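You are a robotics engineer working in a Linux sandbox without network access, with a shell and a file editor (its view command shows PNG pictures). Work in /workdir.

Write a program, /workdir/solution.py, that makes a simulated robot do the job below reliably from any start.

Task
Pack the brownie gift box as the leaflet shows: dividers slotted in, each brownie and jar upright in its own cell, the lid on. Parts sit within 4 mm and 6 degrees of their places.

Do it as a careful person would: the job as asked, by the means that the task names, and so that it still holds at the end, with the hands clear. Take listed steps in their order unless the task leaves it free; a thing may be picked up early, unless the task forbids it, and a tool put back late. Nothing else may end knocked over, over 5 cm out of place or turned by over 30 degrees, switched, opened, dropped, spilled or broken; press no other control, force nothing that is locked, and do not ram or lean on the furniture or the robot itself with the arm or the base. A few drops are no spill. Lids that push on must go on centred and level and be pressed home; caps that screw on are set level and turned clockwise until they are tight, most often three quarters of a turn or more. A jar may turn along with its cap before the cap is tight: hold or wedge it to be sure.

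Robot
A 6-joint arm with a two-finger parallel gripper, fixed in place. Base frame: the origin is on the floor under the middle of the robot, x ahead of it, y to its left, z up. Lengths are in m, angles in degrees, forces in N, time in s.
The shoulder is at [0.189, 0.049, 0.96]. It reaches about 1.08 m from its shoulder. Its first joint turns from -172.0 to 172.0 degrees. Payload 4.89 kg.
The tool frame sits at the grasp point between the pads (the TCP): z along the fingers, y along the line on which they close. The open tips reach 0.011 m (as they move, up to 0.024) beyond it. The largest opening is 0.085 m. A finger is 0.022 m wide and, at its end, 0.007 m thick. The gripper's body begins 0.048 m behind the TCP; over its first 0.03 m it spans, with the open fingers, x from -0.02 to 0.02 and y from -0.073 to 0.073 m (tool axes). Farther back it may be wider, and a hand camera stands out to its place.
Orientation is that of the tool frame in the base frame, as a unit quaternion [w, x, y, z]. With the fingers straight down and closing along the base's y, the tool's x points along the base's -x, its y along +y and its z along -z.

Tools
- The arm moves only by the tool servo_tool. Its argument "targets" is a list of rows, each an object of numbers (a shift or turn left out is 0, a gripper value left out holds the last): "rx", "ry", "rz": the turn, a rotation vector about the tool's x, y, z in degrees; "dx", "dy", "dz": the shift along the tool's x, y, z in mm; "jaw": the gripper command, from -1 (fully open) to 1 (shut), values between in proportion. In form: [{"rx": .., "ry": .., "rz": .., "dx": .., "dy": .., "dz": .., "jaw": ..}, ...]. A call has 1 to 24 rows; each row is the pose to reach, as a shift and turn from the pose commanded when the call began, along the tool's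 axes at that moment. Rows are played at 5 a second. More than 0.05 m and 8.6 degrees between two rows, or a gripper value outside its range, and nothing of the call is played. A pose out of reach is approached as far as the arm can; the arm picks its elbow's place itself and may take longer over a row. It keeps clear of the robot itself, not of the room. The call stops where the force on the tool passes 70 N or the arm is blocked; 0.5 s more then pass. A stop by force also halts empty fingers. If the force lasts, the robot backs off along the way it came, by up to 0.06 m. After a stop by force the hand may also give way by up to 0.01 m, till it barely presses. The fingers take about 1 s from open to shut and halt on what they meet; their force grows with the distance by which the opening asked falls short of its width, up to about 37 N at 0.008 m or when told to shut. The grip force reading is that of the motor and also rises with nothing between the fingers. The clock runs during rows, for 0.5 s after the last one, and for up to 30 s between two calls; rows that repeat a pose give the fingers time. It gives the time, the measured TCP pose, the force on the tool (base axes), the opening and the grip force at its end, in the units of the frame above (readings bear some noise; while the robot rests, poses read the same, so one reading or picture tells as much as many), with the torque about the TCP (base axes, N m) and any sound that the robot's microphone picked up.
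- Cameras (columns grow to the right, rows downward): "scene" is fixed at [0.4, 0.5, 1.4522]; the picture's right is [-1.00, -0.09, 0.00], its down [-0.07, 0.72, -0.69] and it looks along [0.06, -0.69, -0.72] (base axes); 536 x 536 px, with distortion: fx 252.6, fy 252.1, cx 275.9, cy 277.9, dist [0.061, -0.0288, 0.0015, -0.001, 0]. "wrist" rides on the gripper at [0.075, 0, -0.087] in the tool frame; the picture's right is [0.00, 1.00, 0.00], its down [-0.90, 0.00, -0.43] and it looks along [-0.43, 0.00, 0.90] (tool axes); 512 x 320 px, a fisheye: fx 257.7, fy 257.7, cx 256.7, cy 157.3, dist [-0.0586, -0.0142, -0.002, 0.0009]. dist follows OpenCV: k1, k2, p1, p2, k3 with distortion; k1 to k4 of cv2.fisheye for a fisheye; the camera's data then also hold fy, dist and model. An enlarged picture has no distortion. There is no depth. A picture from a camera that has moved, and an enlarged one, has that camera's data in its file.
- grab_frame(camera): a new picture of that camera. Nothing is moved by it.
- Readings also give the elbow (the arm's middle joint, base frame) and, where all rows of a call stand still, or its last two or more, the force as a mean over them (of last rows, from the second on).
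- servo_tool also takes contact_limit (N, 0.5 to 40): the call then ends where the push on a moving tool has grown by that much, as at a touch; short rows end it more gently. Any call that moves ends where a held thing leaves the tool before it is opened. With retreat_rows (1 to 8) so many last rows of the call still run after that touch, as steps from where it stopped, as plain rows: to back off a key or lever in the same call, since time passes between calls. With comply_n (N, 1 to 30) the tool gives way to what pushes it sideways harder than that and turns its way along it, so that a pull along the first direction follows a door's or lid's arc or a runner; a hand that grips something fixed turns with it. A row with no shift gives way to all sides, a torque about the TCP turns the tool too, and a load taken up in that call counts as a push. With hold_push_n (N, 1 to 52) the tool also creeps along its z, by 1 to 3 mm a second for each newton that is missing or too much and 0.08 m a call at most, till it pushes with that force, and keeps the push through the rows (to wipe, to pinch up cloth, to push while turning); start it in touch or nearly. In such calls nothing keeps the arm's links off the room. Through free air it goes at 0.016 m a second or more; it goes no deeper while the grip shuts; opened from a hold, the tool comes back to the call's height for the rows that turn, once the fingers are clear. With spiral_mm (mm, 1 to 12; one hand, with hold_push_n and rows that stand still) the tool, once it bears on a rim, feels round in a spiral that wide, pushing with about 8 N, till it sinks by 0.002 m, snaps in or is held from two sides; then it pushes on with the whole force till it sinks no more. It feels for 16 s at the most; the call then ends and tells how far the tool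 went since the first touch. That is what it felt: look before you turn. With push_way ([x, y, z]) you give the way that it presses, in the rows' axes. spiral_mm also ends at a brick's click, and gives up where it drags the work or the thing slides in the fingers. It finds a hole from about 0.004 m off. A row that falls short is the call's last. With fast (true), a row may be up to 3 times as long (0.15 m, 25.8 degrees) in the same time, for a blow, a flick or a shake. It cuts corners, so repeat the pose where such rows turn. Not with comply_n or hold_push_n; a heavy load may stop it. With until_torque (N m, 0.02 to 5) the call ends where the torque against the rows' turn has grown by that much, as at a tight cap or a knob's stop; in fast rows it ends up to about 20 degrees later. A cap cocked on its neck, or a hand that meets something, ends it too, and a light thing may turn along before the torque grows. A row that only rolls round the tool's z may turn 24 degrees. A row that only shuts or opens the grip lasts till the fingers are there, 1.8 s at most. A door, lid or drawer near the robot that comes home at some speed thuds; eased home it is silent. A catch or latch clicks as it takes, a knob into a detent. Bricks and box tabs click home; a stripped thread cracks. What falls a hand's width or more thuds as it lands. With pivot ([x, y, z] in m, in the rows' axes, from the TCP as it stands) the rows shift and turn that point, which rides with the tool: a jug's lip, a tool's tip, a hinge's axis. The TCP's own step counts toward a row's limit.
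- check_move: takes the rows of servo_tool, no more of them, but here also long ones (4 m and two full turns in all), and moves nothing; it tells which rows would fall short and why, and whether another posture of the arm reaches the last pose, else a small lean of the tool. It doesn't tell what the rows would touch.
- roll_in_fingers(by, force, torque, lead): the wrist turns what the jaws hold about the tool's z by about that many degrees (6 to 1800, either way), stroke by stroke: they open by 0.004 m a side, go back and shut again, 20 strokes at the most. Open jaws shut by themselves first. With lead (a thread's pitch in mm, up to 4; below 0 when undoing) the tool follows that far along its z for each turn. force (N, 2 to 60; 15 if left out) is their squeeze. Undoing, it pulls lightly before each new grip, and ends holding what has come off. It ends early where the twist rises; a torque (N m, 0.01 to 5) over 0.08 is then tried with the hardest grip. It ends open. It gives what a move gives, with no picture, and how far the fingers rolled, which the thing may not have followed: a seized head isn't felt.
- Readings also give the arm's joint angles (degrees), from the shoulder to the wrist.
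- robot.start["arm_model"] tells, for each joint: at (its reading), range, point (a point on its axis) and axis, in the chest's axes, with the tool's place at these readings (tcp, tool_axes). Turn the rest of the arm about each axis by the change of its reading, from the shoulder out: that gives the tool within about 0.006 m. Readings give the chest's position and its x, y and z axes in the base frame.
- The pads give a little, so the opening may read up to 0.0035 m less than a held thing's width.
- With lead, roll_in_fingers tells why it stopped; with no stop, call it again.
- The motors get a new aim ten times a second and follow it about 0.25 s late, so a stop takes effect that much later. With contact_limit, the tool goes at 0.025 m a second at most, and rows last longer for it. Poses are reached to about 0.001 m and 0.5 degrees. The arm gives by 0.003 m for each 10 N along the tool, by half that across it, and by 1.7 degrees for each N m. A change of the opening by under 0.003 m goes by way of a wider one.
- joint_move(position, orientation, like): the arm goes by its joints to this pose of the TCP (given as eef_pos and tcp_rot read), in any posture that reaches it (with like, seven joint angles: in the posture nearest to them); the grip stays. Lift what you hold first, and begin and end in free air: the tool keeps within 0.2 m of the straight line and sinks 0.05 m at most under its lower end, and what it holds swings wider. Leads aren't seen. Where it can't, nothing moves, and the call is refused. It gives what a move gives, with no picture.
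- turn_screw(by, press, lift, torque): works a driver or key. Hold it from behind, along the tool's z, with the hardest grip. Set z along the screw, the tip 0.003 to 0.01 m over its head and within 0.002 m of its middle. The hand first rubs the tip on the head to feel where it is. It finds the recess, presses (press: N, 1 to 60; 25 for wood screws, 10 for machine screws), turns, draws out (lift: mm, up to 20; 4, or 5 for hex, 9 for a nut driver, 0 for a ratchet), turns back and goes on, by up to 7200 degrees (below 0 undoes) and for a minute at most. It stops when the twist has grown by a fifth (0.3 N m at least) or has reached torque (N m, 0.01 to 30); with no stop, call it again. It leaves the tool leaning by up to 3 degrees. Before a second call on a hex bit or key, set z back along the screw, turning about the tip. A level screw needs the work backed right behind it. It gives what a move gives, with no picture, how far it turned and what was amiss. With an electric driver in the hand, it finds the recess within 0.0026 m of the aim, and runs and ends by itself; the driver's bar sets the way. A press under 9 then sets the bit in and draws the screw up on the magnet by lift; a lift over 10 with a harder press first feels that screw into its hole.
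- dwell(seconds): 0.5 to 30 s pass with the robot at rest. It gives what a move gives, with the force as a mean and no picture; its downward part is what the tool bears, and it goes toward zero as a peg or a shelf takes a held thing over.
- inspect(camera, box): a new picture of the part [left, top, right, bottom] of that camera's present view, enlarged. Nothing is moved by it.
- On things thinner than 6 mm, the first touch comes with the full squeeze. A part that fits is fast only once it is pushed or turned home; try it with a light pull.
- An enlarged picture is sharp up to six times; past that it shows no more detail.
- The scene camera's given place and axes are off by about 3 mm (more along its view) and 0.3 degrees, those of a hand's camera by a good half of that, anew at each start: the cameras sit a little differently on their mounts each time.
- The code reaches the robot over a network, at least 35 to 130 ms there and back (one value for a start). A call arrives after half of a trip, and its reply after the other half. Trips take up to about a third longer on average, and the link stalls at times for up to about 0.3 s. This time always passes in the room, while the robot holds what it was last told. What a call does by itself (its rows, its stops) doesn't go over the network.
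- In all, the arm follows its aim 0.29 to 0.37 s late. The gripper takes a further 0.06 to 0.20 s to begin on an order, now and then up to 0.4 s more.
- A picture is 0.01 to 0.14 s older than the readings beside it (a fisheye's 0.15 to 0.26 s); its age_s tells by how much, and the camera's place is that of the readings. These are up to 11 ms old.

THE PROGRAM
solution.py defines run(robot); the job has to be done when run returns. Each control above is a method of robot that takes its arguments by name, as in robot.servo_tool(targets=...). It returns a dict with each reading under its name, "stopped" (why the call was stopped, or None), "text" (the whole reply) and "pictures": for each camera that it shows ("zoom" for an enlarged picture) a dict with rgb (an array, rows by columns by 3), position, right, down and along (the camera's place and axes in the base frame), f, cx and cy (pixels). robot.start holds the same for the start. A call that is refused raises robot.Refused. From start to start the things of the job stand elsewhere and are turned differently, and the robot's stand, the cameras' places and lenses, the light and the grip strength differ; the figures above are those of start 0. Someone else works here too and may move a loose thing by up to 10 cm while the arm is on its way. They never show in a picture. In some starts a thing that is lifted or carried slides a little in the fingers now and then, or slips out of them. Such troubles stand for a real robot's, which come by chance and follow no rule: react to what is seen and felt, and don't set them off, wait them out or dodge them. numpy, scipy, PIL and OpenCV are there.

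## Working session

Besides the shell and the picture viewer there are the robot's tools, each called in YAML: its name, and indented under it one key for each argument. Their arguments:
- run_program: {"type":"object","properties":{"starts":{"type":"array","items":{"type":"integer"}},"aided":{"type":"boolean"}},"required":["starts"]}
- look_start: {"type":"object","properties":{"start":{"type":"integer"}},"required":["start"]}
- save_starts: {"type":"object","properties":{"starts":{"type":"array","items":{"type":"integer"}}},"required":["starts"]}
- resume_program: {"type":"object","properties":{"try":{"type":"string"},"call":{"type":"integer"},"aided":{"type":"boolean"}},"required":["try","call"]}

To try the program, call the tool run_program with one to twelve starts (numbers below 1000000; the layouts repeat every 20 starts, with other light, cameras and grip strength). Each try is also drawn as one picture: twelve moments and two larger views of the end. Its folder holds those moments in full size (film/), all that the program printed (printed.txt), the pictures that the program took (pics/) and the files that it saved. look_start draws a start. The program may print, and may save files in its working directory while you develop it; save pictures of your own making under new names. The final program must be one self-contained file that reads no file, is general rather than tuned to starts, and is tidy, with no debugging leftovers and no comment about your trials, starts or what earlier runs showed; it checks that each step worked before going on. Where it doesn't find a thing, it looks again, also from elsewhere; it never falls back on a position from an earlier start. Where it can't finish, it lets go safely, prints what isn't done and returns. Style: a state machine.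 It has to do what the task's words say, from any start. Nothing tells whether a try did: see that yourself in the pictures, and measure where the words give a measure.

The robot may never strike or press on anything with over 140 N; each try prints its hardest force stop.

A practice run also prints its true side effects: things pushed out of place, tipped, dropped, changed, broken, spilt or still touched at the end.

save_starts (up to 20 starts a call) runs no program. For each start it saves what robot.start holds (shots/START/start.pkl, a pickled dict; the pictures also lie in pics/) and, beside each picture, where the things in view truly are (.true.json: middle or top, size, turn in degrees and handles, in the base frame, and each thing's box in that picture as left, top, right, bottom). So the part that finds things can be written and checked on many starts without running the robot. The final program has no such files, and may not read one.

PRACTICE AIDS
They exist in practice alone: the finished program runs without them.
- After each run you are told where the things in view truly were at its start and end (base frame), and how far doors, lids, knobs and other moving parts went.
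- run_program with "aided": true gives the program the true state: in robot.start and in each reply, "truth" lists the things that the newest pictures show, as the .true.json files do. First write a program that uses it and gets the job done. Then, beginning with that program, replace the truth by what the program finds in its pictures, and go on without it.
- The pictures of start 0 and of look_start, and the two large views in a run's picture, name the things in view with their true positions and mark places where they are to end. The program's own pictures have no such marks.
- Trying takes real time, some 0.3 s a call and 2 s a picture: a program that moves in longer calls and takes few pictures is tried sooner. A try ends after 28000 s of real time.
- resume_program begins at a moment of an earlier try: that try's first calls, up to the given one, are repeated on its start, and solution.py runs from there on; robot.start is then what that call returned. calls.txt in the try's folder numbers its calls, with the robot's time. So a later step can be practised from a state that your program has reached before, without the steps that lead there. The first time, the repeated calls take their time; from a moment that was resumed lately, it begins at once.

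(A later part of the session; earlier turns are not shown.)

```bash
cd /workdir && ls && wc -l src/* && grep -n "support" src/*.py | head -40
```

```text
build.sh
dev.py
ed.py
ends.py
final.sh
holds.py
lg.sh
lib0.py
lid.sh
lodge.sh
main_div.py
main_drop.py
main_lid.py
main_lodge.py
main_probe.py
main_stage.py
main_survey.py
main_sw.py
main_tw.py
mk.sh
mont.py
pics
rep.sh
runs
shots
solution.py
src
src_012
src_013
src_014
src_027
src_030
src_039
src_045
src_old1
st.sh
start0
t1.py
t_bl.py
t_box.py
t_c.py
t_c2.py
t_c3.py
t_c4.py
t_c5.py
t_c6.py
t_c7.py
t_cal.py
t_col.py
t_conf.py
t_conf2.py
t_core.py
t_d.py
t_e.py
t_f.py
t_fa.py
t_fb.py
t_fit.py
t_g.py
t_go.py
t_h.py
t_i.py
t_i2.py
t_i3.py
t_j.py
t_j0.py
t_j2.py
t_k.py
t_k2.py
t_k3.py
t_l.py
t_l2.py
t_lg.py
t_lg2.py
t_lid.py
t_lid2.py
t_m.py
t_mast.py
t_pl.py
t_r.py
t_s.py
t_s2.py
t_sc.py
t_sc2.py
t_shape.py
t_st.py
t_sy.py
t_tp.py
t_z.py
truth.py
v
     6 src/00_head.txt
    77 src/05_dbg.py
   119 src/10_geom.py
    99 src/20_arm.py
   165 src/30_view.py
   189 src/40_fit.py
   128 src/50_motion.py
   124 src/55_room.py
   411 src/60_parts.py
   248 src/65_find.py
   222 src/70_bench.py
   515 src/80_job.py
  2303 total
src/40_fit.py:178:    def support(self, *tags):
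src/60_parts.py:101:        return fit.support("top", "seam") > 0.5
src/60_parts.py:136:        return fit.support("top") > 0.35 and golden(views, self.at(fit.pose).top(), white) > 0.6
src/60_parts.py:141:        return fits[max(fits, key=lambda x: sum(map(fits[x].support, ("top", "tip", "end"))) - abs(x) / 60)]
src/60_parts.py:276:        return (fit.support("top", "seam") > 0.5
src/60_parts.py:330:        return fit.support() > 0.45
src/65_find.py:136:    DBG.log('      lid', round(score, 2), round(fit.support("top"), 2), DBG.P(fit.pose))  # DBG
src/65_find.py:137:    return [Lid("lid", fit.pose)] if score > 0.45 and fit.support("top") > 0.6 else []
src/65_find.py:209:        DBG.log('      shape', round(score, 2), kind, np.round(fit.pose[:3, 3], 3), round(fit.support("top", "seam"), 2), round(fit.support("side"), 2))  # DBG
src/65_find.py:211:        if kind and fit.support("top", "seam") > needed and not taken(fit.pose):
src/70_bench.py:87:        DBG.log('      box', round(fit.support(), 2), DBG.P(fit.pose))  # DBG
src/70_bench.py:88:        if fit.support() > 0.5:
src/70_bench.py:95:        DBG.log('      track', round(fit.support(), 2), DBG.P(inv(self.box) @ fit.pose))  # DBG
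src/70_bench.py:96:        if fit.support() > 0.5:
src/70_bench.py:136:        DBG.log('      remeasure', part.kind, round(fit.support("top", "seam"), 2), round(fit.support("side", "end"), 2), DBG.P(inv(part.pose) @ fit.pose), 'z', round(fit.pose[2, 3] - part.height - .74, 4), 'lean', round(lean(fit.pose), 1))  # DBG
src/70_bench.py:171:        DBG.log('      toppled', [(q.kind, round(f.support(), 2), round(f.evidence()), round(lean(f.pose))) for q, f in fits.items()], DBG.P(fits[part].pose))  # DBG
src/70_bench.py:194:        DBG.log('      anyhow', [v.n for v in views], round(fit.support("side"), 2), round(fit.support("end"), 2), round(fit.support("notch"), 2), DBG.P(fit.pose), 'lean', round(lean(fit.pose)))  # DBG
src/70_bench.py:195:        if fit.support("side") < 0.4 or fit.support("end") < 0.3:
src/80_job.py:71:        DBG.log('      CAL', round(fit.support('rim'), 2), round(fit.support('slot'), 2), DBG.P(fit.pose), DBG.P(fit.correction))  # DBG
src/80_job.py:73:        if fit.support() < 0.75 - 0.03 * self.setbacks:
src/80_job.py:248:        DBG.log('      held', round(fit.support(), 2), round(fit.support('end'), 2), DBG.P(inv(part.pose) @ fit.pose))  # DBG
src/80_job.py:249:        if fit.support() < 0.72 or isinstance(part, Divider) and fit.support("end") < 0.5 or not self.holding():
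src/80_job.py:277:        DBG.log('      confirm', round(fit.support(), 2), DBG.P(inv(part.pose) @ fit.pose))  # DBG
src/80_job.py:278:        if fit.support() < 0.55:
src/80_job.py:330:        DBG.seat(f'{self.arm.reply["time"]:.0f}', step.kind[:4], f'{fit.support("top", "seam"):.1f}', *np.round((inv(step.pose) @ fit.pose)[:2, 3] * 1000, 1), round(heading(inv(step.pose) @ fit.pose)), '' if seated else 'UNNAMED')  # DBG
src/80_job.py:332:        return seated and fit.support("top", "seam") > 0.5
```

```bash
cd /workdir && cat src/00_head.txt src/10_geom.py src/20_arm.py src/30_view.py
```

```text
"""Packs the brownie gift box: dividers, jars, brownies and lid, in the leaflet's order.

The hand camera finds and measures everything by fitting the things' edges to its pictures.
`Packer`, at the end of the file, is the state machine that does the job.
"""

import collections
import copy
import functools
import itertools

import cv2
import numpy as np
from scipy.ndimage import median_filter
from scipy.spatial.transform import Rotation

MM = 0.001
UP = np.array([0.0, 0, 1])
SIDES = [(side * np.eye(3)[axis], np.eye(3)[1 - axis]) for axis in (0, 1) for side in (1, -1)]


# ---------------------------------------------------------------- geometry
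# A pose is a 4 x 4 matrix. Lengths are in metres and angles in degrees.

def pose(rot=np.eye(3), at=(0, 0, 0)):
    out = np.eye(4)
    out[:3, :3], out[:3, 3] = rot, at
    return out


def shift(x=0.0, y=0.0, z=0.0):
    return pose(at=(x, y, z))


def turn(x=0.0, y=0.0, z=0.0):
    return pose(Rotation.from_rotvec([x, y, z], degrees=True).as_matrix())


def inv(frame):
    return pose(frame[:3, :3].T, -frame[:3, :3].T @ frame[:3, 3])


def apply(frame, points):
    return np.asarray(points, float) @ frame[:3, :3].T + frame[:3, 3]


def about(point, motion):
    """The motion with its turn taken about this point."""
    return shift(*point) @ motion @ shift(*-np.asarray(point))


def rotvec(frame):
    return Rotation.from_matrix(frame[:3, :3]).as_rotvec(degrees=True)


def unit(vectors):
    return vectors / (np.linalg.norm(vectors, axis=-1, keepdims=True) + 1e-12)


def wrap(angle, period=360.0):
    return (angle + period / 2) % period - period / 2


def heading(frame):
    return np.degrees(np.arctan2(frame[1, 0], frame[0, 0]))


def lean(frame):
    """Angle between a frame's z axis and the vertical."""
    return np.degrees(np.arccos(np.clip(frame[2, 2], -1, 1)))


def apart(a, b):
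    return np.linalg.norm(a[:3, 3] - b[:3, 3])


def travel(a, b):
    """About how far the hand moves between two poses."""
    cosine = np.clip(((a[:3, :3] * b[:3, :3]).sum() - 1) / 2, -1, 1)
    return apart(a, b) + 0.1 * np.arccos(cosine)


def corners(half):
    return np.array(list(itertools.product((-1, 1), repeat=3))) * half


def swing_twist(frame):
    """Splits a frame's rotation into turn(z=twist) @ turn(*swing), with a swing about a level axis."""
    swing = unit(np.cross(frame[2, :3], UP)) * lean(frame)
    return swing, heading(frame @ turn(*-swing))


class Block:
    """An oriented box, used for obstacles and for things that hide others."""

    def __init__(self, frame, half):
        self.frame, self.half = frame, np.asarray(half, float)

    @classmethod
    def between(cls, low, high, frame=np.eye(4)):
        low, high = np.asarray(low, float), np.asarray(high, float)
        return cls(frame @ shift(*(low + high) / 2), np.abs(high - low) / 2)

    def moved(self, frame):
        return Block(frame @ self.frame, self.half)

    def distance(self, points):
        over = np.abs(apply(inv(self.frame), points)) - self.half
        return np.linalg.norm(np.maximum(over, 0), axis=-1) + np.minimum(over.max(-1), 0)

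    def hides(self, eye, points, margin=0.0):
        back = inv(self.frame)
        origin = apply(back, eye)
        way = apply(back, points) - origin
        way = np.where(np.abs(way) < 1e-9, 1e-9, way)
        a, b = (-self.half - margin - origin) / way, (self.half + margin - origin) / way
        near, far = np.minimum(a, b).max(-1), np.maximum(a, b).min(-1)
        return (near < far) & (near < 1) & (far > 0)

    def skin(self, step):
        """Points spread over the surface."""
        axes = [np.linspace(-h, h, max(2, int(np.ceil(2 * h / step)) + 1)) for h in self.half]
        grid = np.stack(np.meshgrid(*axes), -1).reshape(-1, 3)
        return apply(self.frame, grid[(np.abs(grid) > self.half - 1e-9).any(1)])


# ---------------------------------------------------------------- hand and arm

FULL_OPENING = 85 * MM
FINGERS_DOWN = turn(y=180)
CAMERA_MOUNT = pose(Rotation.from_euler("ZXZ", [-90, 25.5, 180], degrees=True).as_matrix(),
                    (0.075, 0, -0.087))


def tip_reach(opening):
    """How far the finger tips stand beyond the TCP; they swing on a parallel linkage."""
    link = 57.5 * MM
    return np.sqrt(link ** 2 - (opening / 2 - 5.7 * MM) ** 2) - 33 * MM


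def hand_blocks(opening):
    """The gripper at this opening as boxes in the tool frame; the two pads come first."""
    w, tip = opening / 2 / MM, tip_reach(opening) / MM
    finger = [((-11, w, tip - 38), (11, w + 7.5, tip)),
              ((-8, w + 7, tip - 38), (8, w + 14, tip - 17)),
              ((-14, w + 1, tip - 58), (14, w + 22, tip - 34)),
              ((-14, w + 12, -62), (14, w + 33, tip - 43)),
              ((-20, 6, -92), (20, w + 16, tip - 40)),
              ((-14, 24, -96), (14, 69, -58))]
    parts = [(np.multiply(low, (1, side, 1)), np.multiply(high, (1, side, 1)))
             for low, high in finger for side in (1, -1)]
    parts.append(((-32, -43, -142), (32, 43, -64)))
    return [Block.between(np.multiply(low, MM), np.multiply(high, MM)) for low, high in parts]


@functools.cache
def hand_skin(opening):
    """Points on everything that rides on the flange, in the tool frame."""
    extras = [Block.between((-0.017, -0.017, -0.036), (0.017, 0.017, 0), CAMERA_MOUNT),
              Block.between((0.03, -0.008, -0.135), (0.085, 0.008, -0.105)),
              Block.between((-0.062, -0.024, -0.155), (-0.03, 0.024, -0.078))]
    blocks = hand_blocks(opening)
    return np.vstack([b.skin(0.008) for b in blocks[:2]] + [b.skin(0.018) for b in blocks[2:] + extras])


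class Kinematics:
    """Closed-form model of the arm in its elbow-up, wrist-down posture."""

    def __init__(self, start):
        model = start["arm_model"]
        point, axis = np.array(model["point"]), np.array(model["axis"])
        self.foot = np.array(start["chest position"]) + point[0]
        across = axis[1]

        def span(a, b):
            return np.linalg.norm(np.cross(point[b] - point[a], across))

        self.upper, self.fore = span(1, 3), span(3, 4)
        self.sideways = (point[5] - point[0]) @ across
        self.outward = abs((point[6] - point[5]) @ axis[5])
        self.to_tcp = (np.array(model["tcp"]) - point[5]) @ axis[6]
        self.range = np.array(model["range"])

    def solve(self, tool):
        """Returns the joint angles and the arm as spheres, or None out of reach."""
        along = tool[:3, 2]
        wrist = tool[:3, 3] - along * self.to_tcp - self.foot
        radius = np.hypot(*wrist[:2])
        if radius < self.sideways + 0.03:
            return None
        pan = np.arctan2(wrist[1], wrist[0]) - np.arcsin(self.sideways / radius)
        out = np.array([np.cos(pan), np.sin(pan), 0])
        across = np.cross(UP, out)
        neck = unit(np.cross(along, across))
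        knuckle = wrist - neck * self.outward
        r, h = knuckle @ out, knuckle[2]
        reach = np.hypot(r, h)
        bend = (reach ** 2 - self.upper ** 2 - self.fore ** 2) / (2 * self.upper * self.fore)
        if abs(bend) > 1:
            return None
        bend = np.arccos(bend)
        lift = np.arctan2(r, h) - np.arctan2(self.fore * np.sin(bend),
                                             self.upper + self.fore * np.cos(bend))
        elbow = self.upper * (out * np.sin(lift) + UP * np.cos(lift))
        pitch = lift + bend - np.arctan2(-neck[2], neck @ out)
        swing = np.arccos(along @ across)
        roll = np.arctan2(-tool[:3, 1] @ -neck, -tool[:3, 0] @ neck)
        angles = np.degrees([pan, lift, 0, bend, pitch, swing, roll])
        inner = knuckle - across * self.sideways
        links = [(across * 0.138, elbow + across * 0.138, 0.062),
                 (elbow + across * 0.15, elbow, 0.068),
                 (elbow, inner, 0.048),
                 (inner - across * 0.016, knuckle, 0.05),
                 (knuckle - neck * 0.018, wrist, 0.05),
                 (wrist - along * 0.018, wrist + along * 0.09, 0.048)]
        steps = np.linspace(0, 1, 7)[:, None]
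        centres = np.vstack([a + steps * (b - a) for a, b, _ in links]) + self.foot
        return angles, centres, np.repeat([radius for _, _, radius in links], len(steps))

    def slack(self, angles):
        """Degrees left to the nearest joint limit."""
        room = np.minimum(angles - self.range[:, 0], self.range[:, 1] - angles)
        return room[self.range[:, 1] > self.range[:, 0]].min()


# ---------------------------------------------------------------- pictures

def logs(colours):
    return np.log(np.maximum(colours, 0) + 8)


def lookup(image, pixels, blend=cv2.INTER_NEAREST):
    grid = np.clip(pixels, -9, 9999).astype(np.float32).reshape(-1, pixels.shape[-2], 2)
    found = cv2.remap(image, grid, None, blend, borderMode=cv2.BORDER_REPLICATE)
    return found.reshape(*pixels.shape[:-1], *image.shape[2:])


class View:
    """One picture with its camera model."""

    def __init__(self, picture, correction=np.eye(4), opening=None):
        self.rgb = np.asarray(picture["rgb"])
        self.colour = self.rgb.astype(np.float32)
        axes = np.array([picture["right"], picture["down"], picture["along"]], float).T
        self.given = pose(Rotation.from_matrix(axes).as_matrix(), picture["position"])
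        self.camera = self.given @ correction
        self.tool = self.given @ inv(CAMERA_MOUNT)
        self.focal = np.array([picture["f"], picture.get("fy", picture["f"])], float)
        self.centre = np.array([picture["cx"], picture["cy"]], float)
        self.lens, self.dist = picture.get("model"), picture.get("dist")
        self.size = np.array(self.rgb.shape[1::-1])
        self.hand = [] if opening is None else [b.moved(self.tool) for b in hand_blocks(opening)]

    @property
    def eye(self):
        return self.camera[:3, 3]

    def corrected(self, correction):
        other = copy.copy(self)
        other.camera = self.given @ correction
        return other

    def project(self, points):
        return self.project_local(apply(inv(self.camera), points))

    def project_local(self, local):
        flat = local[..., :2] / np.maximum(local[..., 2:], 1e-4)
        r2 = (flat ** 2).sum(-1, keepdims=True)
        if self.lens == "fisheye":
            r = np.sqrt(r2) + 1e-9
            angle = np.arctan(r)
            bent = angle * np.polyval([*self.dist[::-1], 1], angle ** 2)
            flat = np.where(angle < 1.08, flat / r * bent, 9.0)
        elif self.lens:
            k1, k2, p1, p2, k3 = self.dist
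            x, y = flat[..., :1], flat[..., 1:]
            skew = np.concatenate([2 * p1 * x * y + p2 * (r2 + 2 * x * x),
                                   2 * p2 * x * y + p1 * (r2 + 2 * y * y)], -1)
            flat = np.where(r2 < 2.5, flat * np.polyval([k3, k2, k1, 1], r2) + skew, 9.0)
        return flat * self.focal + self.centre

    def inside(self, pixels, border=2):
        return ((pixels > border) & (pixels < self.size - 1 - border)).all(-1)

    def sees(self, points, blocks=(), margin=1 * MM):
        seen = self.inside(self.project(points))
        for block in self.hand:
            seen &= ~block.hides(self.eye, points, margin)
        for block in blocks:
            seen &= ~block.hides(self.eye, points)
        return seen

    def sample(self, pixels):
        """Colours at these pixels."""
        return lookup(self.colour, pixels, cv2.INTER_CUBIC)

    def free_mask(self, blocks=()):
        """The pixels that neither the hand nor these blocks cover."""
        mask = np.ones(self.rgb.shape[:2], np.uint8)
        for block in (*self.hand, *blocks):
            local = apply(inv(self.camera), Block(block.frame, block.half + MM).skin(0.01))
            local = local[local[:, 2] > 0.5 * np.linalg.norm(local, axis=1)]
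            if len(local) > 2:
                hull = cv2.convexHull(self.project_local(local).astype(np.int32))
                cv2.fillConvexPoly(mask, hull, 0)
        return mask

    def flatten(self, chart, blocks=(), covers=()):
        """Log colours on a chart's plane, and where they are valid: not behind `blocks`, not on `covers`."""
        pixels = self.project(chart.points)
        valid = (lookup(self.free_mask(covers), pixels) > 0) & self.inside(pixels)
        for block in blocks:
            valid[valid] = ~block.hides(self.eye, chart.points[valid])
        return logs(self.sample(pixels)), valid


class Chart:
    """A grid on the z = 0 plane of a frame; rows run along x and columns along y."""

    def __init__(self, frame, x_span, y_span, step):
        self.frame, self.step, self.origin = frame, step, np.array([x_span[0], y_span[0]])
        x, y = np.meshgrid(np.arange(*x_span, step), np.arange(*y_span, step), indexing="ij")
        self.local = np.stack([x, y, 0 * x], -1)
        self.points = apply(frame, self.local)

    def seen_in(self, view):
        """The part of this chart that a view shows, or None."""
        sparse = self.local[::8, ::8]
        shown = sparse[view.inside(view.project(apply(self.frame, sparse)))]
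        if len(shown) < 9:
            return None
        low = np.maximum(shown.min(0) - 8 * self.step, self.local[0, 0])
        high = np.minimum(shown.max(0) + 8 * self.step, self.local[-1, -1])
        return Chart(self.frame, (low[0], high[0]), (low[1], high[1]), self.step)

    def place(self, row, column, yaw=0.0):
        return self.frame @ shift(*(self.origin + self.step * np.array([row, column]))) @ turn(z=yaw)


def line_kernel(lines, yaw, step):
    """A filter that averages along weighted segments (a, b, weight), turned by yaw."""
    radius = int(max(np.hypot(*end) for a, b, _ in lines for end in (a, b)) / step) + 2
    kernel = np.zeros((2 * radius + 1, 2 * radius + 1), np.float32)
    for a, b, weight in lines:
        spots = np.linspace(a, b, 200) @ turn(z=yaw)[:2, :2].T / step + radius
        base = np.floor(spots).astype(int)
        for offset in itertools.product((0, 1), repeat=2):
            share = np.prod(1 - np.abs(spots - base - offset), axis=1)
            np.add.at(kernel, tuple((base + offset).T), share * weight / len(spots))
    return kernel


def ridge_map(image, valid, yaw, width, cap):
    """How much brighter each pixel is than both its neighbours, `width` pixels off along yaw."""
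    dx, dy = width * np.cos(np.radians(yaw)), width * np.sin(np.radians(yaw))
    total = np.zeros_like(image)
    masked = np.where(valid, image, np.nan).astype(np.float32)
    for sign in (1, -1):
        move = np.float32([[1, 0, sign * dy], [0, 1, sign * dx]])
        other = cv2.warpAffine(masked, move, image.shape[::-1], borderValue=np.nan)
        total += np.nan_to_num(np.clip((masked - other) / cap, -1, 1))
    return total / 2


def rectangle_scores(image, valid, chart, half, width, cap, yaws):
    """Match of a bright rectangular band (centre line at `half`) for each yaw and place."""
    a, b = half
    scores = []
    for yaw in yaws:
        total = 0
        for normal, lines in ((0, [((s * a, -b), (s * a, b), 0.25) for s in (1, -1)]),
                              (90, [((-a, s * b), (a, s * b), 0.25) for s in (1, -1)])):
            ridge = ridge_map(image, valid, yaw + normal, width / chart.step, cap)
            total = total + cv2.filter2D(ridge, -1, line_kernel(lines, yaw, chart.step),
                                         borderType=cv2.BORDER_CONSTANT)
        scores.append(total)
    return np.array(scores)


def peaks(scores, chart, yaws, spacing, count):
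    """The best places in a stack of score maps, as (score, pose)."""
    best, found = scores.max(0), []
    for _ in range(count):
        row, column = np.unravel_index(best.argmax(), best.shape)
        found.append((float(best[row, column]),
                      chart.place(row, column, yaws[scores[:, row, column].argmax()])))
        cv2.circle(best, (int(column), int(row)), int(spacing / chart.step), -9.0, -1)
    return found
```

```bash
cd /workdir && cat src/40_fit.py src/50_motion.py src/55_room.py
```

```text
# ---------------------------------------------------------------- fitting edges

class Outline:
    """Sample points on the edges of a model, in the model's frame."""

    def __init__(self):
        self.points, self.along, self.out, self.faces, self.backs = (np.zeros((0, 3)) for _ in range(5))
        self.sign, self.radius, self.tag = np.zeros(0), np.zeros(0), np.zeros(0, "U12")

    def line(self, a, b, count, out, sign=0, tag="", face=(0, 0, 0), back=(0, 0, 0), radius=0.0):
        """Adds an edge. With sign 1 the picture darkens toward `out`, with -1 it brightens.
        It counts only while `face` is turned to the camera and `back` away from it.
        A rounded edge is seen `radius` outside of the line from a to b."""
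        a, b = np.asarray(a, float), np.asarray(b, float)
        self.points = np.vstack([self.points, a + (np.arange(count)[:, None] + 0.5) / count * (b - a)])
        for name, value in dict(along=unit(b - a), out=out, faces=face, backs=back).items():
            setattr(self, name, np.vstack([getattr(self, name), np.tile(value, (count, 1))]))
        for name, value in dict(sign=sign, radius=radius, tag=tag).items():
            setattr(self, name, np.append(getattr(self, name), [value] * count))
        return self

    def rectangle(self, half, z, count, sign=0, tag=""):
        for out, along in SIDES:
            middle, end = out * (*half, 0) + (0, 0, z), along * (np.array([*half, 0]) - 1.5 * MM)
            self.line(middle - end, middle + end, count, out, sign, tag)
        return self

    def silhouette(self, a, b, count, normals, radius, tag):
        """Adds the edge between two faces, for the views in which it bounds the solid."""
        for face, back in (normals, normals[::-1]):
            self.line(a, b, count, face + back, tag == "seam" and back[2] < 0, tag, face, back, radius)

    def slab(self, half, top, foot, radius, tags):
        """Adds a box with rounded edges; `tags` name its upper, upright and lower edges."""
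        core = np.array([*half, 0]) - radius * np.array([1, 1, 0])
        high, low = (top - radius) * UP, (foot + radius) * UP
        for out, along in SIDES:
            middle, end = out * core, along * (core - MM)
            for tag, level, normal in ((tags[0], high, UP), (tags[2], low, -UP)):
                if tag:
                    self.silhouette(middle + level - end, middle + level + end, 8, (out, normal), radius, tag)
            if tags[1]:
                side = np.cross(UP, out)
                corner = (out + side) * core
                self.silhouette(corner + high, corner + low, 4, (out, side), radius, tags[1])
        return self

    def ring(self, reach, z, tag, normal=None, radius=0.0, sign=0):
        """Adds a circle about z: a border drawn on a round side, or its edge with an end face."""
        for angle in range(0, 360, 15):
            out, along = turn(z=angle)[:3, :2].T
            if normal is None:
                spot = out * reach + UP * z
                self.line(spot - along * MM, spot + along * MM, 1, UP, sign, tag, out)
            else:
                spot = out * (reach - radius) + UP * z - normal * radius
                self.silhouette(spot - along * MM, spot + along * MM, 1, (out, normal), radius, tag)
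        return self

    def turned_to(self, eye):
        """Which points count from this place of the camera."""
        ray = unit(eye - self.points)
        return (((self.faces * ray).sum(-1) > 0.08) | ~self.faces.any(1)) & ((self.backs * ray).sum(-1) <= 0.08)

    def trace(self, view, frames):
        """For one pose or a stack of them: the points' pixels, the outward normals there, pixels
        to the metre, and which points count."""
        local = inv(view.camera) @ frames
        rot, at = np.swapaxes(local[..., :3, :3], -1, -2), local[..., None, :3, 3]
        points = self.points @ rot + at
        pixels = view.project_local(points)
        normal = unit(view.project_local(points + MM * self.along @ rot) - pixels)[..., ::-1] * [1, -1]
        outward = ((view.project_local(points + MM * self.out @ rot) - pixels) * normal).sum(-1, keepdims=True)
        eye = -at @ local[..., :3, :3]
        return pixels, np.where(outward < 0, -normal, normal), view.focal[0] / points[..., 2], self.turned_to(eye)

    def scan(self, view, frames, width):
        """A quick score for each of many poses: how well the outline lies on edges, give or take `width`."""
        pixels, normal, scale, counted = self.trace(view, np.array(frames))
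        soft = cv2.GaussianBlur(view.colour, (0, 0), 0.5 * width * np.median(scale))
        inner, outer = (lookup(soft, pixels + ((self.radius + step) * scale)[..., None] * normal)
                        for step in (-width, width))
        contrast = np.sqrt(np.square(inner - outer).mean(-1)) / ((inner + outer).mean(-1) / 2 + 20)
        counted &= view.inside(pixels) & (lookup(view.free_mask(), pixels) > 0)
        return (counted * (np.tanh(contrast / 0.2) * (self.sign * (inner - outer).mean(-1) >= 0) - 0.5)).sum(1)


class Matches:
    """Where the edges of an outline at a given pose are found in one view."""

    def __init__(self, view, outline, frame, reach, blocks):
        pixels, normal, scale, counted = outline.trace(view, frame)
        surface = apply(frame, outline.points + outline.radius[:, None] * unit(outline.out))
        index = np.flatnonzero(counted)[view.sees(surface[counted], blocks)]
        self.view, self.outline, self.seen = view, outline, index
        pixels, normal, scale = pixels[index], normal[index], scale[index]
        contrast = offset = np.zeros(len(index))
        if len(index):
            contrast, offset = self.search(pixels + (outline.radius[index] * scale)[:, None] * normal, normal,
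                                           np.maximum(reach * scale, 2.0), outline.sign[index])
        found = contrast > 0
        self.index, self.points, self.contrast = index[found], outline.points[index[found]], contrast[found]
        self.normal, self.scale = normal[found], scale[found]
        self.pixels = (pixels + offset[:, None] * normal)[found]

    def search(self, pixels, normal, reach, sign):
        """The strongest near edge across each point: its contrast (0 for none) and its offset."""
        step = max(0.5, reach.mean() / 10)
        steps = step * np.arange(-np.ceil(reach.max() / step) - 3, np.ceil(reach.max() / step) + 4)
        lines, tangent = pixels[:, None] + steps[:, None] * normal[:, None], normal[:, ::-1] * [1, -1]
        profile = sum(self.view.sample(lines + k * tangent[:, None]) for k in (-1.5, 0, 1.5)) / 3
        before, after = profile[:, :-4] + profile[:, 1:-3], profile[:, 3:-1] + profile[:, 4:]
        steps = steps[2:-2]
        strength = np.sqrt(((before - after) ** 2).mean(-1)) * (sign[:, None] * (before - after).mean(-1) >= 0)
        contrast = strength / ((before + after).mean(-1) / 2 + 40)
        crest = (strength[:, 1:-1] >= strength[:, :-2]) & (strength[:, 1:-1] > strength[:, 2:])
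        nearness = np.abs(steps[1:-1]) / reach[:, None]
        merit = np.sqrt(contrast[:, 1:-1]) * crest * (nearness <= 1) * (1 - 0.5 * nearness ** 2)
        rows, best = np.arange(len(pixels)), merit.argmax(1) + 1
        left, mid, right = (strength[rows, best + k] for k in (-1, 0, 1))
        fine = 0.5 * (left - right) / np.minimum(left - 2 * mid + right, -1e-6)
        return contrast[rows, best] * (merit.max(1) > 0) * (mid > 8), steps[best] + step * np.clip(fine, -1, 1)

    def misses(self, frame, correction=None):
        """Signed distances, in metres, from the model's edges to the found ones."""
        camera = self.view.camera if correction is None else self.view.given @ correction
        pixels = self.view.project_local(apply(inv(camera) @ frame, self.points))
        return ((self.pixels - pixels) * self.normal).sum(1) / self.scale


def nudge(change):
    return shift(*change[:3] * MM) @ turn(*change[3:6])


class Fit:
    """The pose at which an outline best matches some views.

    `spread` is how far the pose may be from `start`: x, y, z in mm and turns in degrees.
    `reaches` are the search widths of the successive rounds, in mm. With `calibrate`, the
    hand camera's place on its mount is solved for as well.
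    """

    def __init__(self, views, outline, start, spread, reaches, blocks=(), calibrate=False):
        spread = np.array([*spread, *([2, 2, 2, 0.3, 0.3, 0.3] if calibrate else [])], float)
        state = np.zeros(len(spread))

        def misses(trial):
            correction = nudge(trial[6:] * spread[6:]) if calibrate else None
            frame = start @ nudge(trial[:6] * spread[:6])
            return np.concatenate([m.misses(frame, correction) for m in self.matches]) / MM

        self.pose = start
        for reach in reaches:
            self.matches = [Matches(view, outline, self.pose, reach * MM, blocks) for view in views]
            for _ in range(4):
                miss = misses(state)
                slope = np.array([misses(state + 1e-3 * e) - miss for e in np.eye(len(state))]).T * 1e3
                width = 0.3 * reach
                weight = 1 / (1 + (miss / width) ** 2) ** 2 / width ** 2
                normal = slope.T * weight @ slope + np.eye(len(state))
                state -= np.linalg.solve(normal, slope.T * weight @ miss + state)
            self.pose = start @ nudge(state[:6] * spread[:6])
            if calibrate:
                self.correction = nudge(state[6:] * spread[6:])
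                views = [view.corrected(self.correction) for view in views]

    def tally(self, *tags):
        """Of the visible edge points (with these tags): how many lie on a clear edge, and their number."""
        hits = seen = 0
        for match in self.matches:
            wanted = np.isin(match.outline.tag, tags) | (not tags)
            near = np.abs(match.misses(self.pose)) < np.maximum(0.4 * MM, 0.9 / match.scale)
            hits += np.tanh(match.contrast[near & wanted[match.index]] / 0.1).sum()
            seen += wanted[match.seen].sum()
        return hits, seen

    def support(self, *tags):
        hits, seen = self.tally(*tags)
        return float(hits / max(seen, 4))

    def evidence(self):
        hits, seen = self.tally()
        return hits - 0.4 * seen


def best_fit(views, outline, starts, *settings, **options):
    return max((Fit(views, outline, start, *settings, **options) for start in starts), key=Fit.evidence)


# ---------------------------------------------------------------- motion

MOST_ROWS = 24


class Arm:
    """Moves the tool to poses in the base frame and takes the hand camera's pictures."""

    def __init__(self, robot):
        self.robot, self.reply = robot, robot.start
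        self.kinematics = Kinematics(robot.start)
        self.correction = np.eye(4)
        self.lens = View(robot.start["pictures"]["wrist"], opening=robot.start["grip_width"])
        self.offsets = [self.lens.tool[:3, 3] - robot.start["eef_pos"]]
        self.aim, self.landings = self.tool, 1
        self.jaw = self.opening

    @property
    def tool(self):
        """The measured pose, in the same terms as the hand camera's pose."""
        w, x, y, z = self.reply["tcp_rot"]
        return pose(Rotation.from_quat([x, y, z, w]).as_matrix(),
                    self.reply["eef_pos"] + np.mean(self.offsets, 0))

    @property
    def opening(self):
        return self.reply["grip_width"]

    @property
    def force(self):
        return np.array(self.reply["contact_force"])

    def line(self, start, goal, step=45 * MM):
        """Poses from start to goal that turn the way the wrist's roll joint allows."""
        (swing_a, yaw_a), (swing_b, yaw_b) = (swing_twist(t @ FINGERS_DOWN) for t in (start, goal))
        change = wrap(yaw_b - yaw_a)
        a, b = self.kinematics.solve(start), self.kinematics.solve(goal)
        if a is not None and b is not None:
            by_joints = (b[0][0] - b[0][6]) - (a[0][0] - a[0][6])
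            change += 360 * np.round((by_joints - change) / 360)
        angle = np.hypot(change, np.linalg.norm(swing_b - swing_a))
        rows = max(apart(start, goal) / step, angle / 7.5)
        shares = np.linspace(0, 1, max(int(np.ceil(rows)), 1) + 1)[1:]
        if rows > 1:
            shares = np.concatenate([[0.3 * shares[0]], shares[:-1], [1 - 0.3 * shares[0], 1]])
        return [shift(*start[:3, 3] + s * (goal[:3, 3] - start[:3, 3]))
                @ turn(z=yaw_a + s * change) @ turn(*swing_a + s * (swing_b - swing_a)) @ FINGERS_DOWN
                for s in shares]

    def path(self, goals, step=45 * MM):
        poses = [self.aim]
        for goal in goals:
            poses += self.line(poses[-1], goal, step)
        return poses[1:]

    def rows(self, poses):
        """The rows for these poses; their turns run on past half a turn."""
        rows, angles, jaw = [], np.zeros(3), np.clip(1 - 2 * self.jaw / FULL_OPENING, -1, 1)
        for step in inv(self.aim) @ np.array(poses):
            short = rotvec(step)
            angles = min(short, short - 360 * unit(short), key=lambda new: np.linalg.norm(new - angles))
            rows.append(dict(zip(("dx", "dy", "dz", "rx", "ry", "rz", "jaw"),
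                                 map(float, [*step[:3, 3] / MM, *angles, jaw]))))
        return rows

    def reaches(self, *goals):
        """Asks the robot whether it gets through these poses without meeting itself or a limit."""
        poses = self.path(goals)
        stride = len(poses) // MOST_ROWS + 1
        answer = self.robot.check_move(targets=self.rows(poses[::-stride][::-1]))  # DBG
        if "would fall short" in answer: DBG.log('      NOREACH', DBG.P(goals[-1]), answer["text"][:120])  # DBG
        return "would fall short" not in answer  # DBG
        return "would fall short" not in self.robot.check_move(targets=self.rows(poses[::-stride][::-1]))

    def follow(self, poses, opening=None, **options):
        """Plays the poses as rows; tells whether it got to the end without a stop."""
        if opening is not None:
            self.jaw = opening
        for first in range(0, len(poses), MOST_ROWS):
            batch = poses[first:first + MOST_ROWS]
            self.reply = self.robot.servo_tool(targets=self.rows(batch), **options)
            DBG.call(self, batch, options)  # DBG
            if self.reply["stopped"] or any(key.startswith("out of reach") for key in self.reply):
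                self.aim, self.landings = self.tool, 1
                return False
            self.note_landing(batch[-1], at_rest=len(batch) > 1 and np.allclose(batch[-1], batch[-2]))
            if "hold_push_n" in options:
                self.aim, self.landings = self.tool, 1
        return True

    def note_landing(self, target, at_rest):
        """Each landing scatters a little; their mean tells where the arm really aims."""
        way = apart(self.aim, target)
        self.aim = target.copy()
        if way > 0.1:
            self.landings = min(self.landings, 1)
        if at_rest and way > 0.5 * MM and np.linalg.norm(self.force) < 2.5:
            self.landings += 1
            self.aim[:3, 3] += (self.tool[:3, 3] - target[:3, 3]) / self.landings

    def move(self, *goals, step=45 * MM, rest=2, **options):
        poses = self.path(goals, step)
        return self.follow(poses + [poses[-1]] * rest, **options)

    def grip(self, opening):
        return self.follow([self.aim] * 3, opening=opening)

    def look(self, points=None):
        """A hand camera picture: the whole view, or enlarged to hold these points."""
        if points is None:
            picture = self.robot.grab_frame(camera="wrist")["pictures"]["wrist"]
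        else:
            local = apply(inv(self.tool @ CAMERA_MOUNT @ self.correction), points)
            flat = np.clip(local[:, :2] / np.maximum(local[:, 2:], 0.01), [-1.1, -0.7], [1.1, 0.7])
            low, high = flat.min(0) - 0.02, flat.max(0) + 0.02
            middle, half = (low + high) / 2, np.clip((high - low).max() / 2, 0.11, 0.9)
            rim = middle + half * np.array([[-1, -1], [-1, 1], [1, -1], [1, 1]])
            rim /= np.maximum(np.linalg.norm(rim, axis=1, keepdims=True) / 1.8, 1)
            pixels = self.lens.project_local(np.column_stack([rim, np.ones(4)]))
            box = [pixels[:2, 0].max(), pixels[::2, 1].max(), pixels[2:, 0].min(), pixels[1::2, 1].min()]
            box = np.clip(box, 0, np.tile(self.lens.size, 2))
            picture = self.robot.inspect(camera="wrist", box=box.tolist())["pictures"]["zoom"]
        view = View(picture, self.correction, self.opening)
        DBG.view(self, view, picture)  # DBG
        self.offsets.append(view.tool[:3, 3] - self.reply["eef_pos"])
        return view


HOVER = 70 * MM


def sighting(target, distance, yaw, slant, bearing):
    """The tool pose from which the camera sees `target` at `slant` from the vertical, along the
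    heading `yaw`, and at `bearing` from the fingers' direction."""
    ray = np.array([-np.sin(np.radians(bearing)), 0, np.cos(np.radians(bearing))])
    return (shift(*target) @ turn(z=yaw) @ FINGERS_DOWN @ turn(y=bearing - slant)
            @ shift(*-(CAMERA_MOUNT[:3, 3] + distance * ray)))


class Room:
    """What the hand and the arm must keep clear of: fixtures, as blocks by name, and loose parts."""

    AMPLE, ENOUGH = 30 * MM, 20 * MM

    def __init__(self, arm):
        self.arm, self.fixtures, self.parts = arm, {}, []
        self.misses = []  # tool poses at which the fingers got no hold
        self.hub = shift(*arm.tool[:3, 3])

    def blocks(self, skip=()):
        things = [*self.fixtures.items(), *((part, part.blocks) for part in self.parts)]
        return [block for thing, own in things if thing not in skip for block in own]

    def gaps(self, tool, skin, blocks, slack):
        """The gap to each block at this pose, up to AMPLE; -1 if a joint has less than `slack` left."""
        solved = self.arm.kinematics.solve(tool)
        if solved is None or self.arm.kinematics.slack(solved[0]) < slack:
            return np.full(len(blocks) + 1, -1.0)
        _, centres, radii = solved
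        points = apply(tool, skin)
        middle = points.mean(0)
        spheres = np.vstack([middle, centres])
        radii = np.append(np.linalg.norm(points - middle, axis=1).max(), radii)
        gaps = [self.AMPLE]
        for block in blocks:
            rough = block.distance(spheres) - radii
            if rough[0] < self.AMPLE:
                rough[0] = block.distance(points).min()
            gaps.append(min(rough.min(), self.AMPLE))
        return np.array(gaps)

    def clearance(self, tool, skin, skip=()):
        return self.gaps(tool, skin, self.blocks(skip), 12).min()

    def exits(self, tool):
        """Ways from a pose into the open: up, back toward the robot, or to the hub above the box."""
        x, y, z = (inv(self.hub) @ tool)[:3, 3]
        upright = turn(z=swing_twist(tool @ FINGERS_DOWN)[1]) @ FINGERS_DOWN
        ways = [[tool]]
        for height in (0, 0.1):
            up, back = (pose(tool[:3, :3], apply(self.hub, (depth, y, max(z, height)))) for depth in (x, min(x, 0)))
            hub = shift(*apply(self.hub, (0, 0, height))) @ upright
            level = pose(tool[:3, :3], apply(self.hub, (min(x, 0), y, z)))
            ways += [[tool, up], [tool, back], [tool, up, back], [tool, hub], [tool, up, hub], [tool, level]]
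        return ways

    def route(self, start, goal, skin, skip=()):
        """The shortest route that keeps well clear, or else the clearest, as (gap, waypoints).
        A block that is near at either end may stay as near for a little of the way."""
        blocks, legs = self.blocks(skip), {}
        ends = [(tool, self.gaps(tool, skin, blocks, -9).clip(-0.03)) for tool in (start, goal)]

        def leg_gap(a, b, least):
            gap = self.ENOUGH
            for tool in self.arm.line(a, b, 20 * MM):
                gaps = self.gaps(tool, skin, blocks, 3)
                excused = np.minimum(*(near - 2 * MM + 0.15 * travel(tool, end) for end, near in ends))
                gap = gaps[gaps < excused].min(initial=gap)
                if gap <= least:
                    break
            return gap

        routes = [out + home[::-1] for out in self.exits(start) for home in self.exits(goal)]
        best = (3 * MM, None)
        for route in sorted(routes, key=lambda route: sum(travel(a, b) + 0.01 for a, b in zip(route, route[1:]))):
            gap = self.ENOUGH
            for a, b in zip(route, route[1:]):
                key = a.tobytes() + b.tobytes()
                if gap > best[0] and key not in legs:
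                    legs[key] = leg_gap(a, b, best[0])
                gap = min(gap, legs.get(key, gap))
            if gap > best[0] and self.arm.reaches(*route[1:]):
                best = (gap, route[1:])
            if best[0] >= self.ENOUGH:
                break
        return best

    def reachable(self, *tools):
        upright = turn(z=swing_twist(tools[0] @ FINGERS_DOWN)[1]) @ FINGERS_DOWN
        return self.arm.reaches(shift(*self.hub[:3, 3]) @ upright, *tools)

    def roomiest(self, tools, skin, skip=()):
        """The first of these poses that has room to spare, or else the one with the most."""
        best_gap, best = 0, tools[0]
        for tool in tools:
            gap = self.clearance(tool, skin, skip)
            if gap > best_gap and self.reachable(tool):
                best_gap, best = gap, tool
            if best_gap >= self.ENOUGH:
                break
        return best

    def plan_grasp(self, part):
        """The most upright hold on a part that leaves room, as (cost, hold); None if there is none."""
        now = swing_twist(self.arm.aim @ FINGERS_DOWN)[1] - heading(part.pose)
        best_gap, best, reachable = 0, None, {}
        for cost, hold in sorted((hold.cost + abs(wrap(hold.yaw - now)) / 200, hold) for hold in part.holds()):
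            tool, skin, way = part.pose @ hold.tool(), hand_skin(hold.opening), (hold.yaw, hold.tilt, hold.roll)
            gap = self.clearance(tool, skin, [part]) if reachable.get(way, lean(tool) > 122) else 0
            if any(travel(tool, miss) < 15 * MM for miss in self.misses):
                gap = min(gap, 0.1 * MM)
            if gap > best_gap and all(block.distance(apply(tool, skin)).min() > MM for block in part.blocks):
                gap = min(gap, self.clearance(part.approach(tool, HOVER), skin, [part]))
                if gap > best_gap:
                    reachable[way] = self.reachable(part.approach(tool, HOVER), tool)
                    best_gap, best = (gap + 0.2 * MM, (cost, hold)) if reachable[way] else (best_gap, best)
            if best and best_gap > 6 * MM - cost * 0.3 * MM:
                break
        DBG.log('      plan', part.kind, round(best_gap * 1000, 1), best and tuple(round(float(v), 3) for v in best[1]))  # DBG
        return best
```

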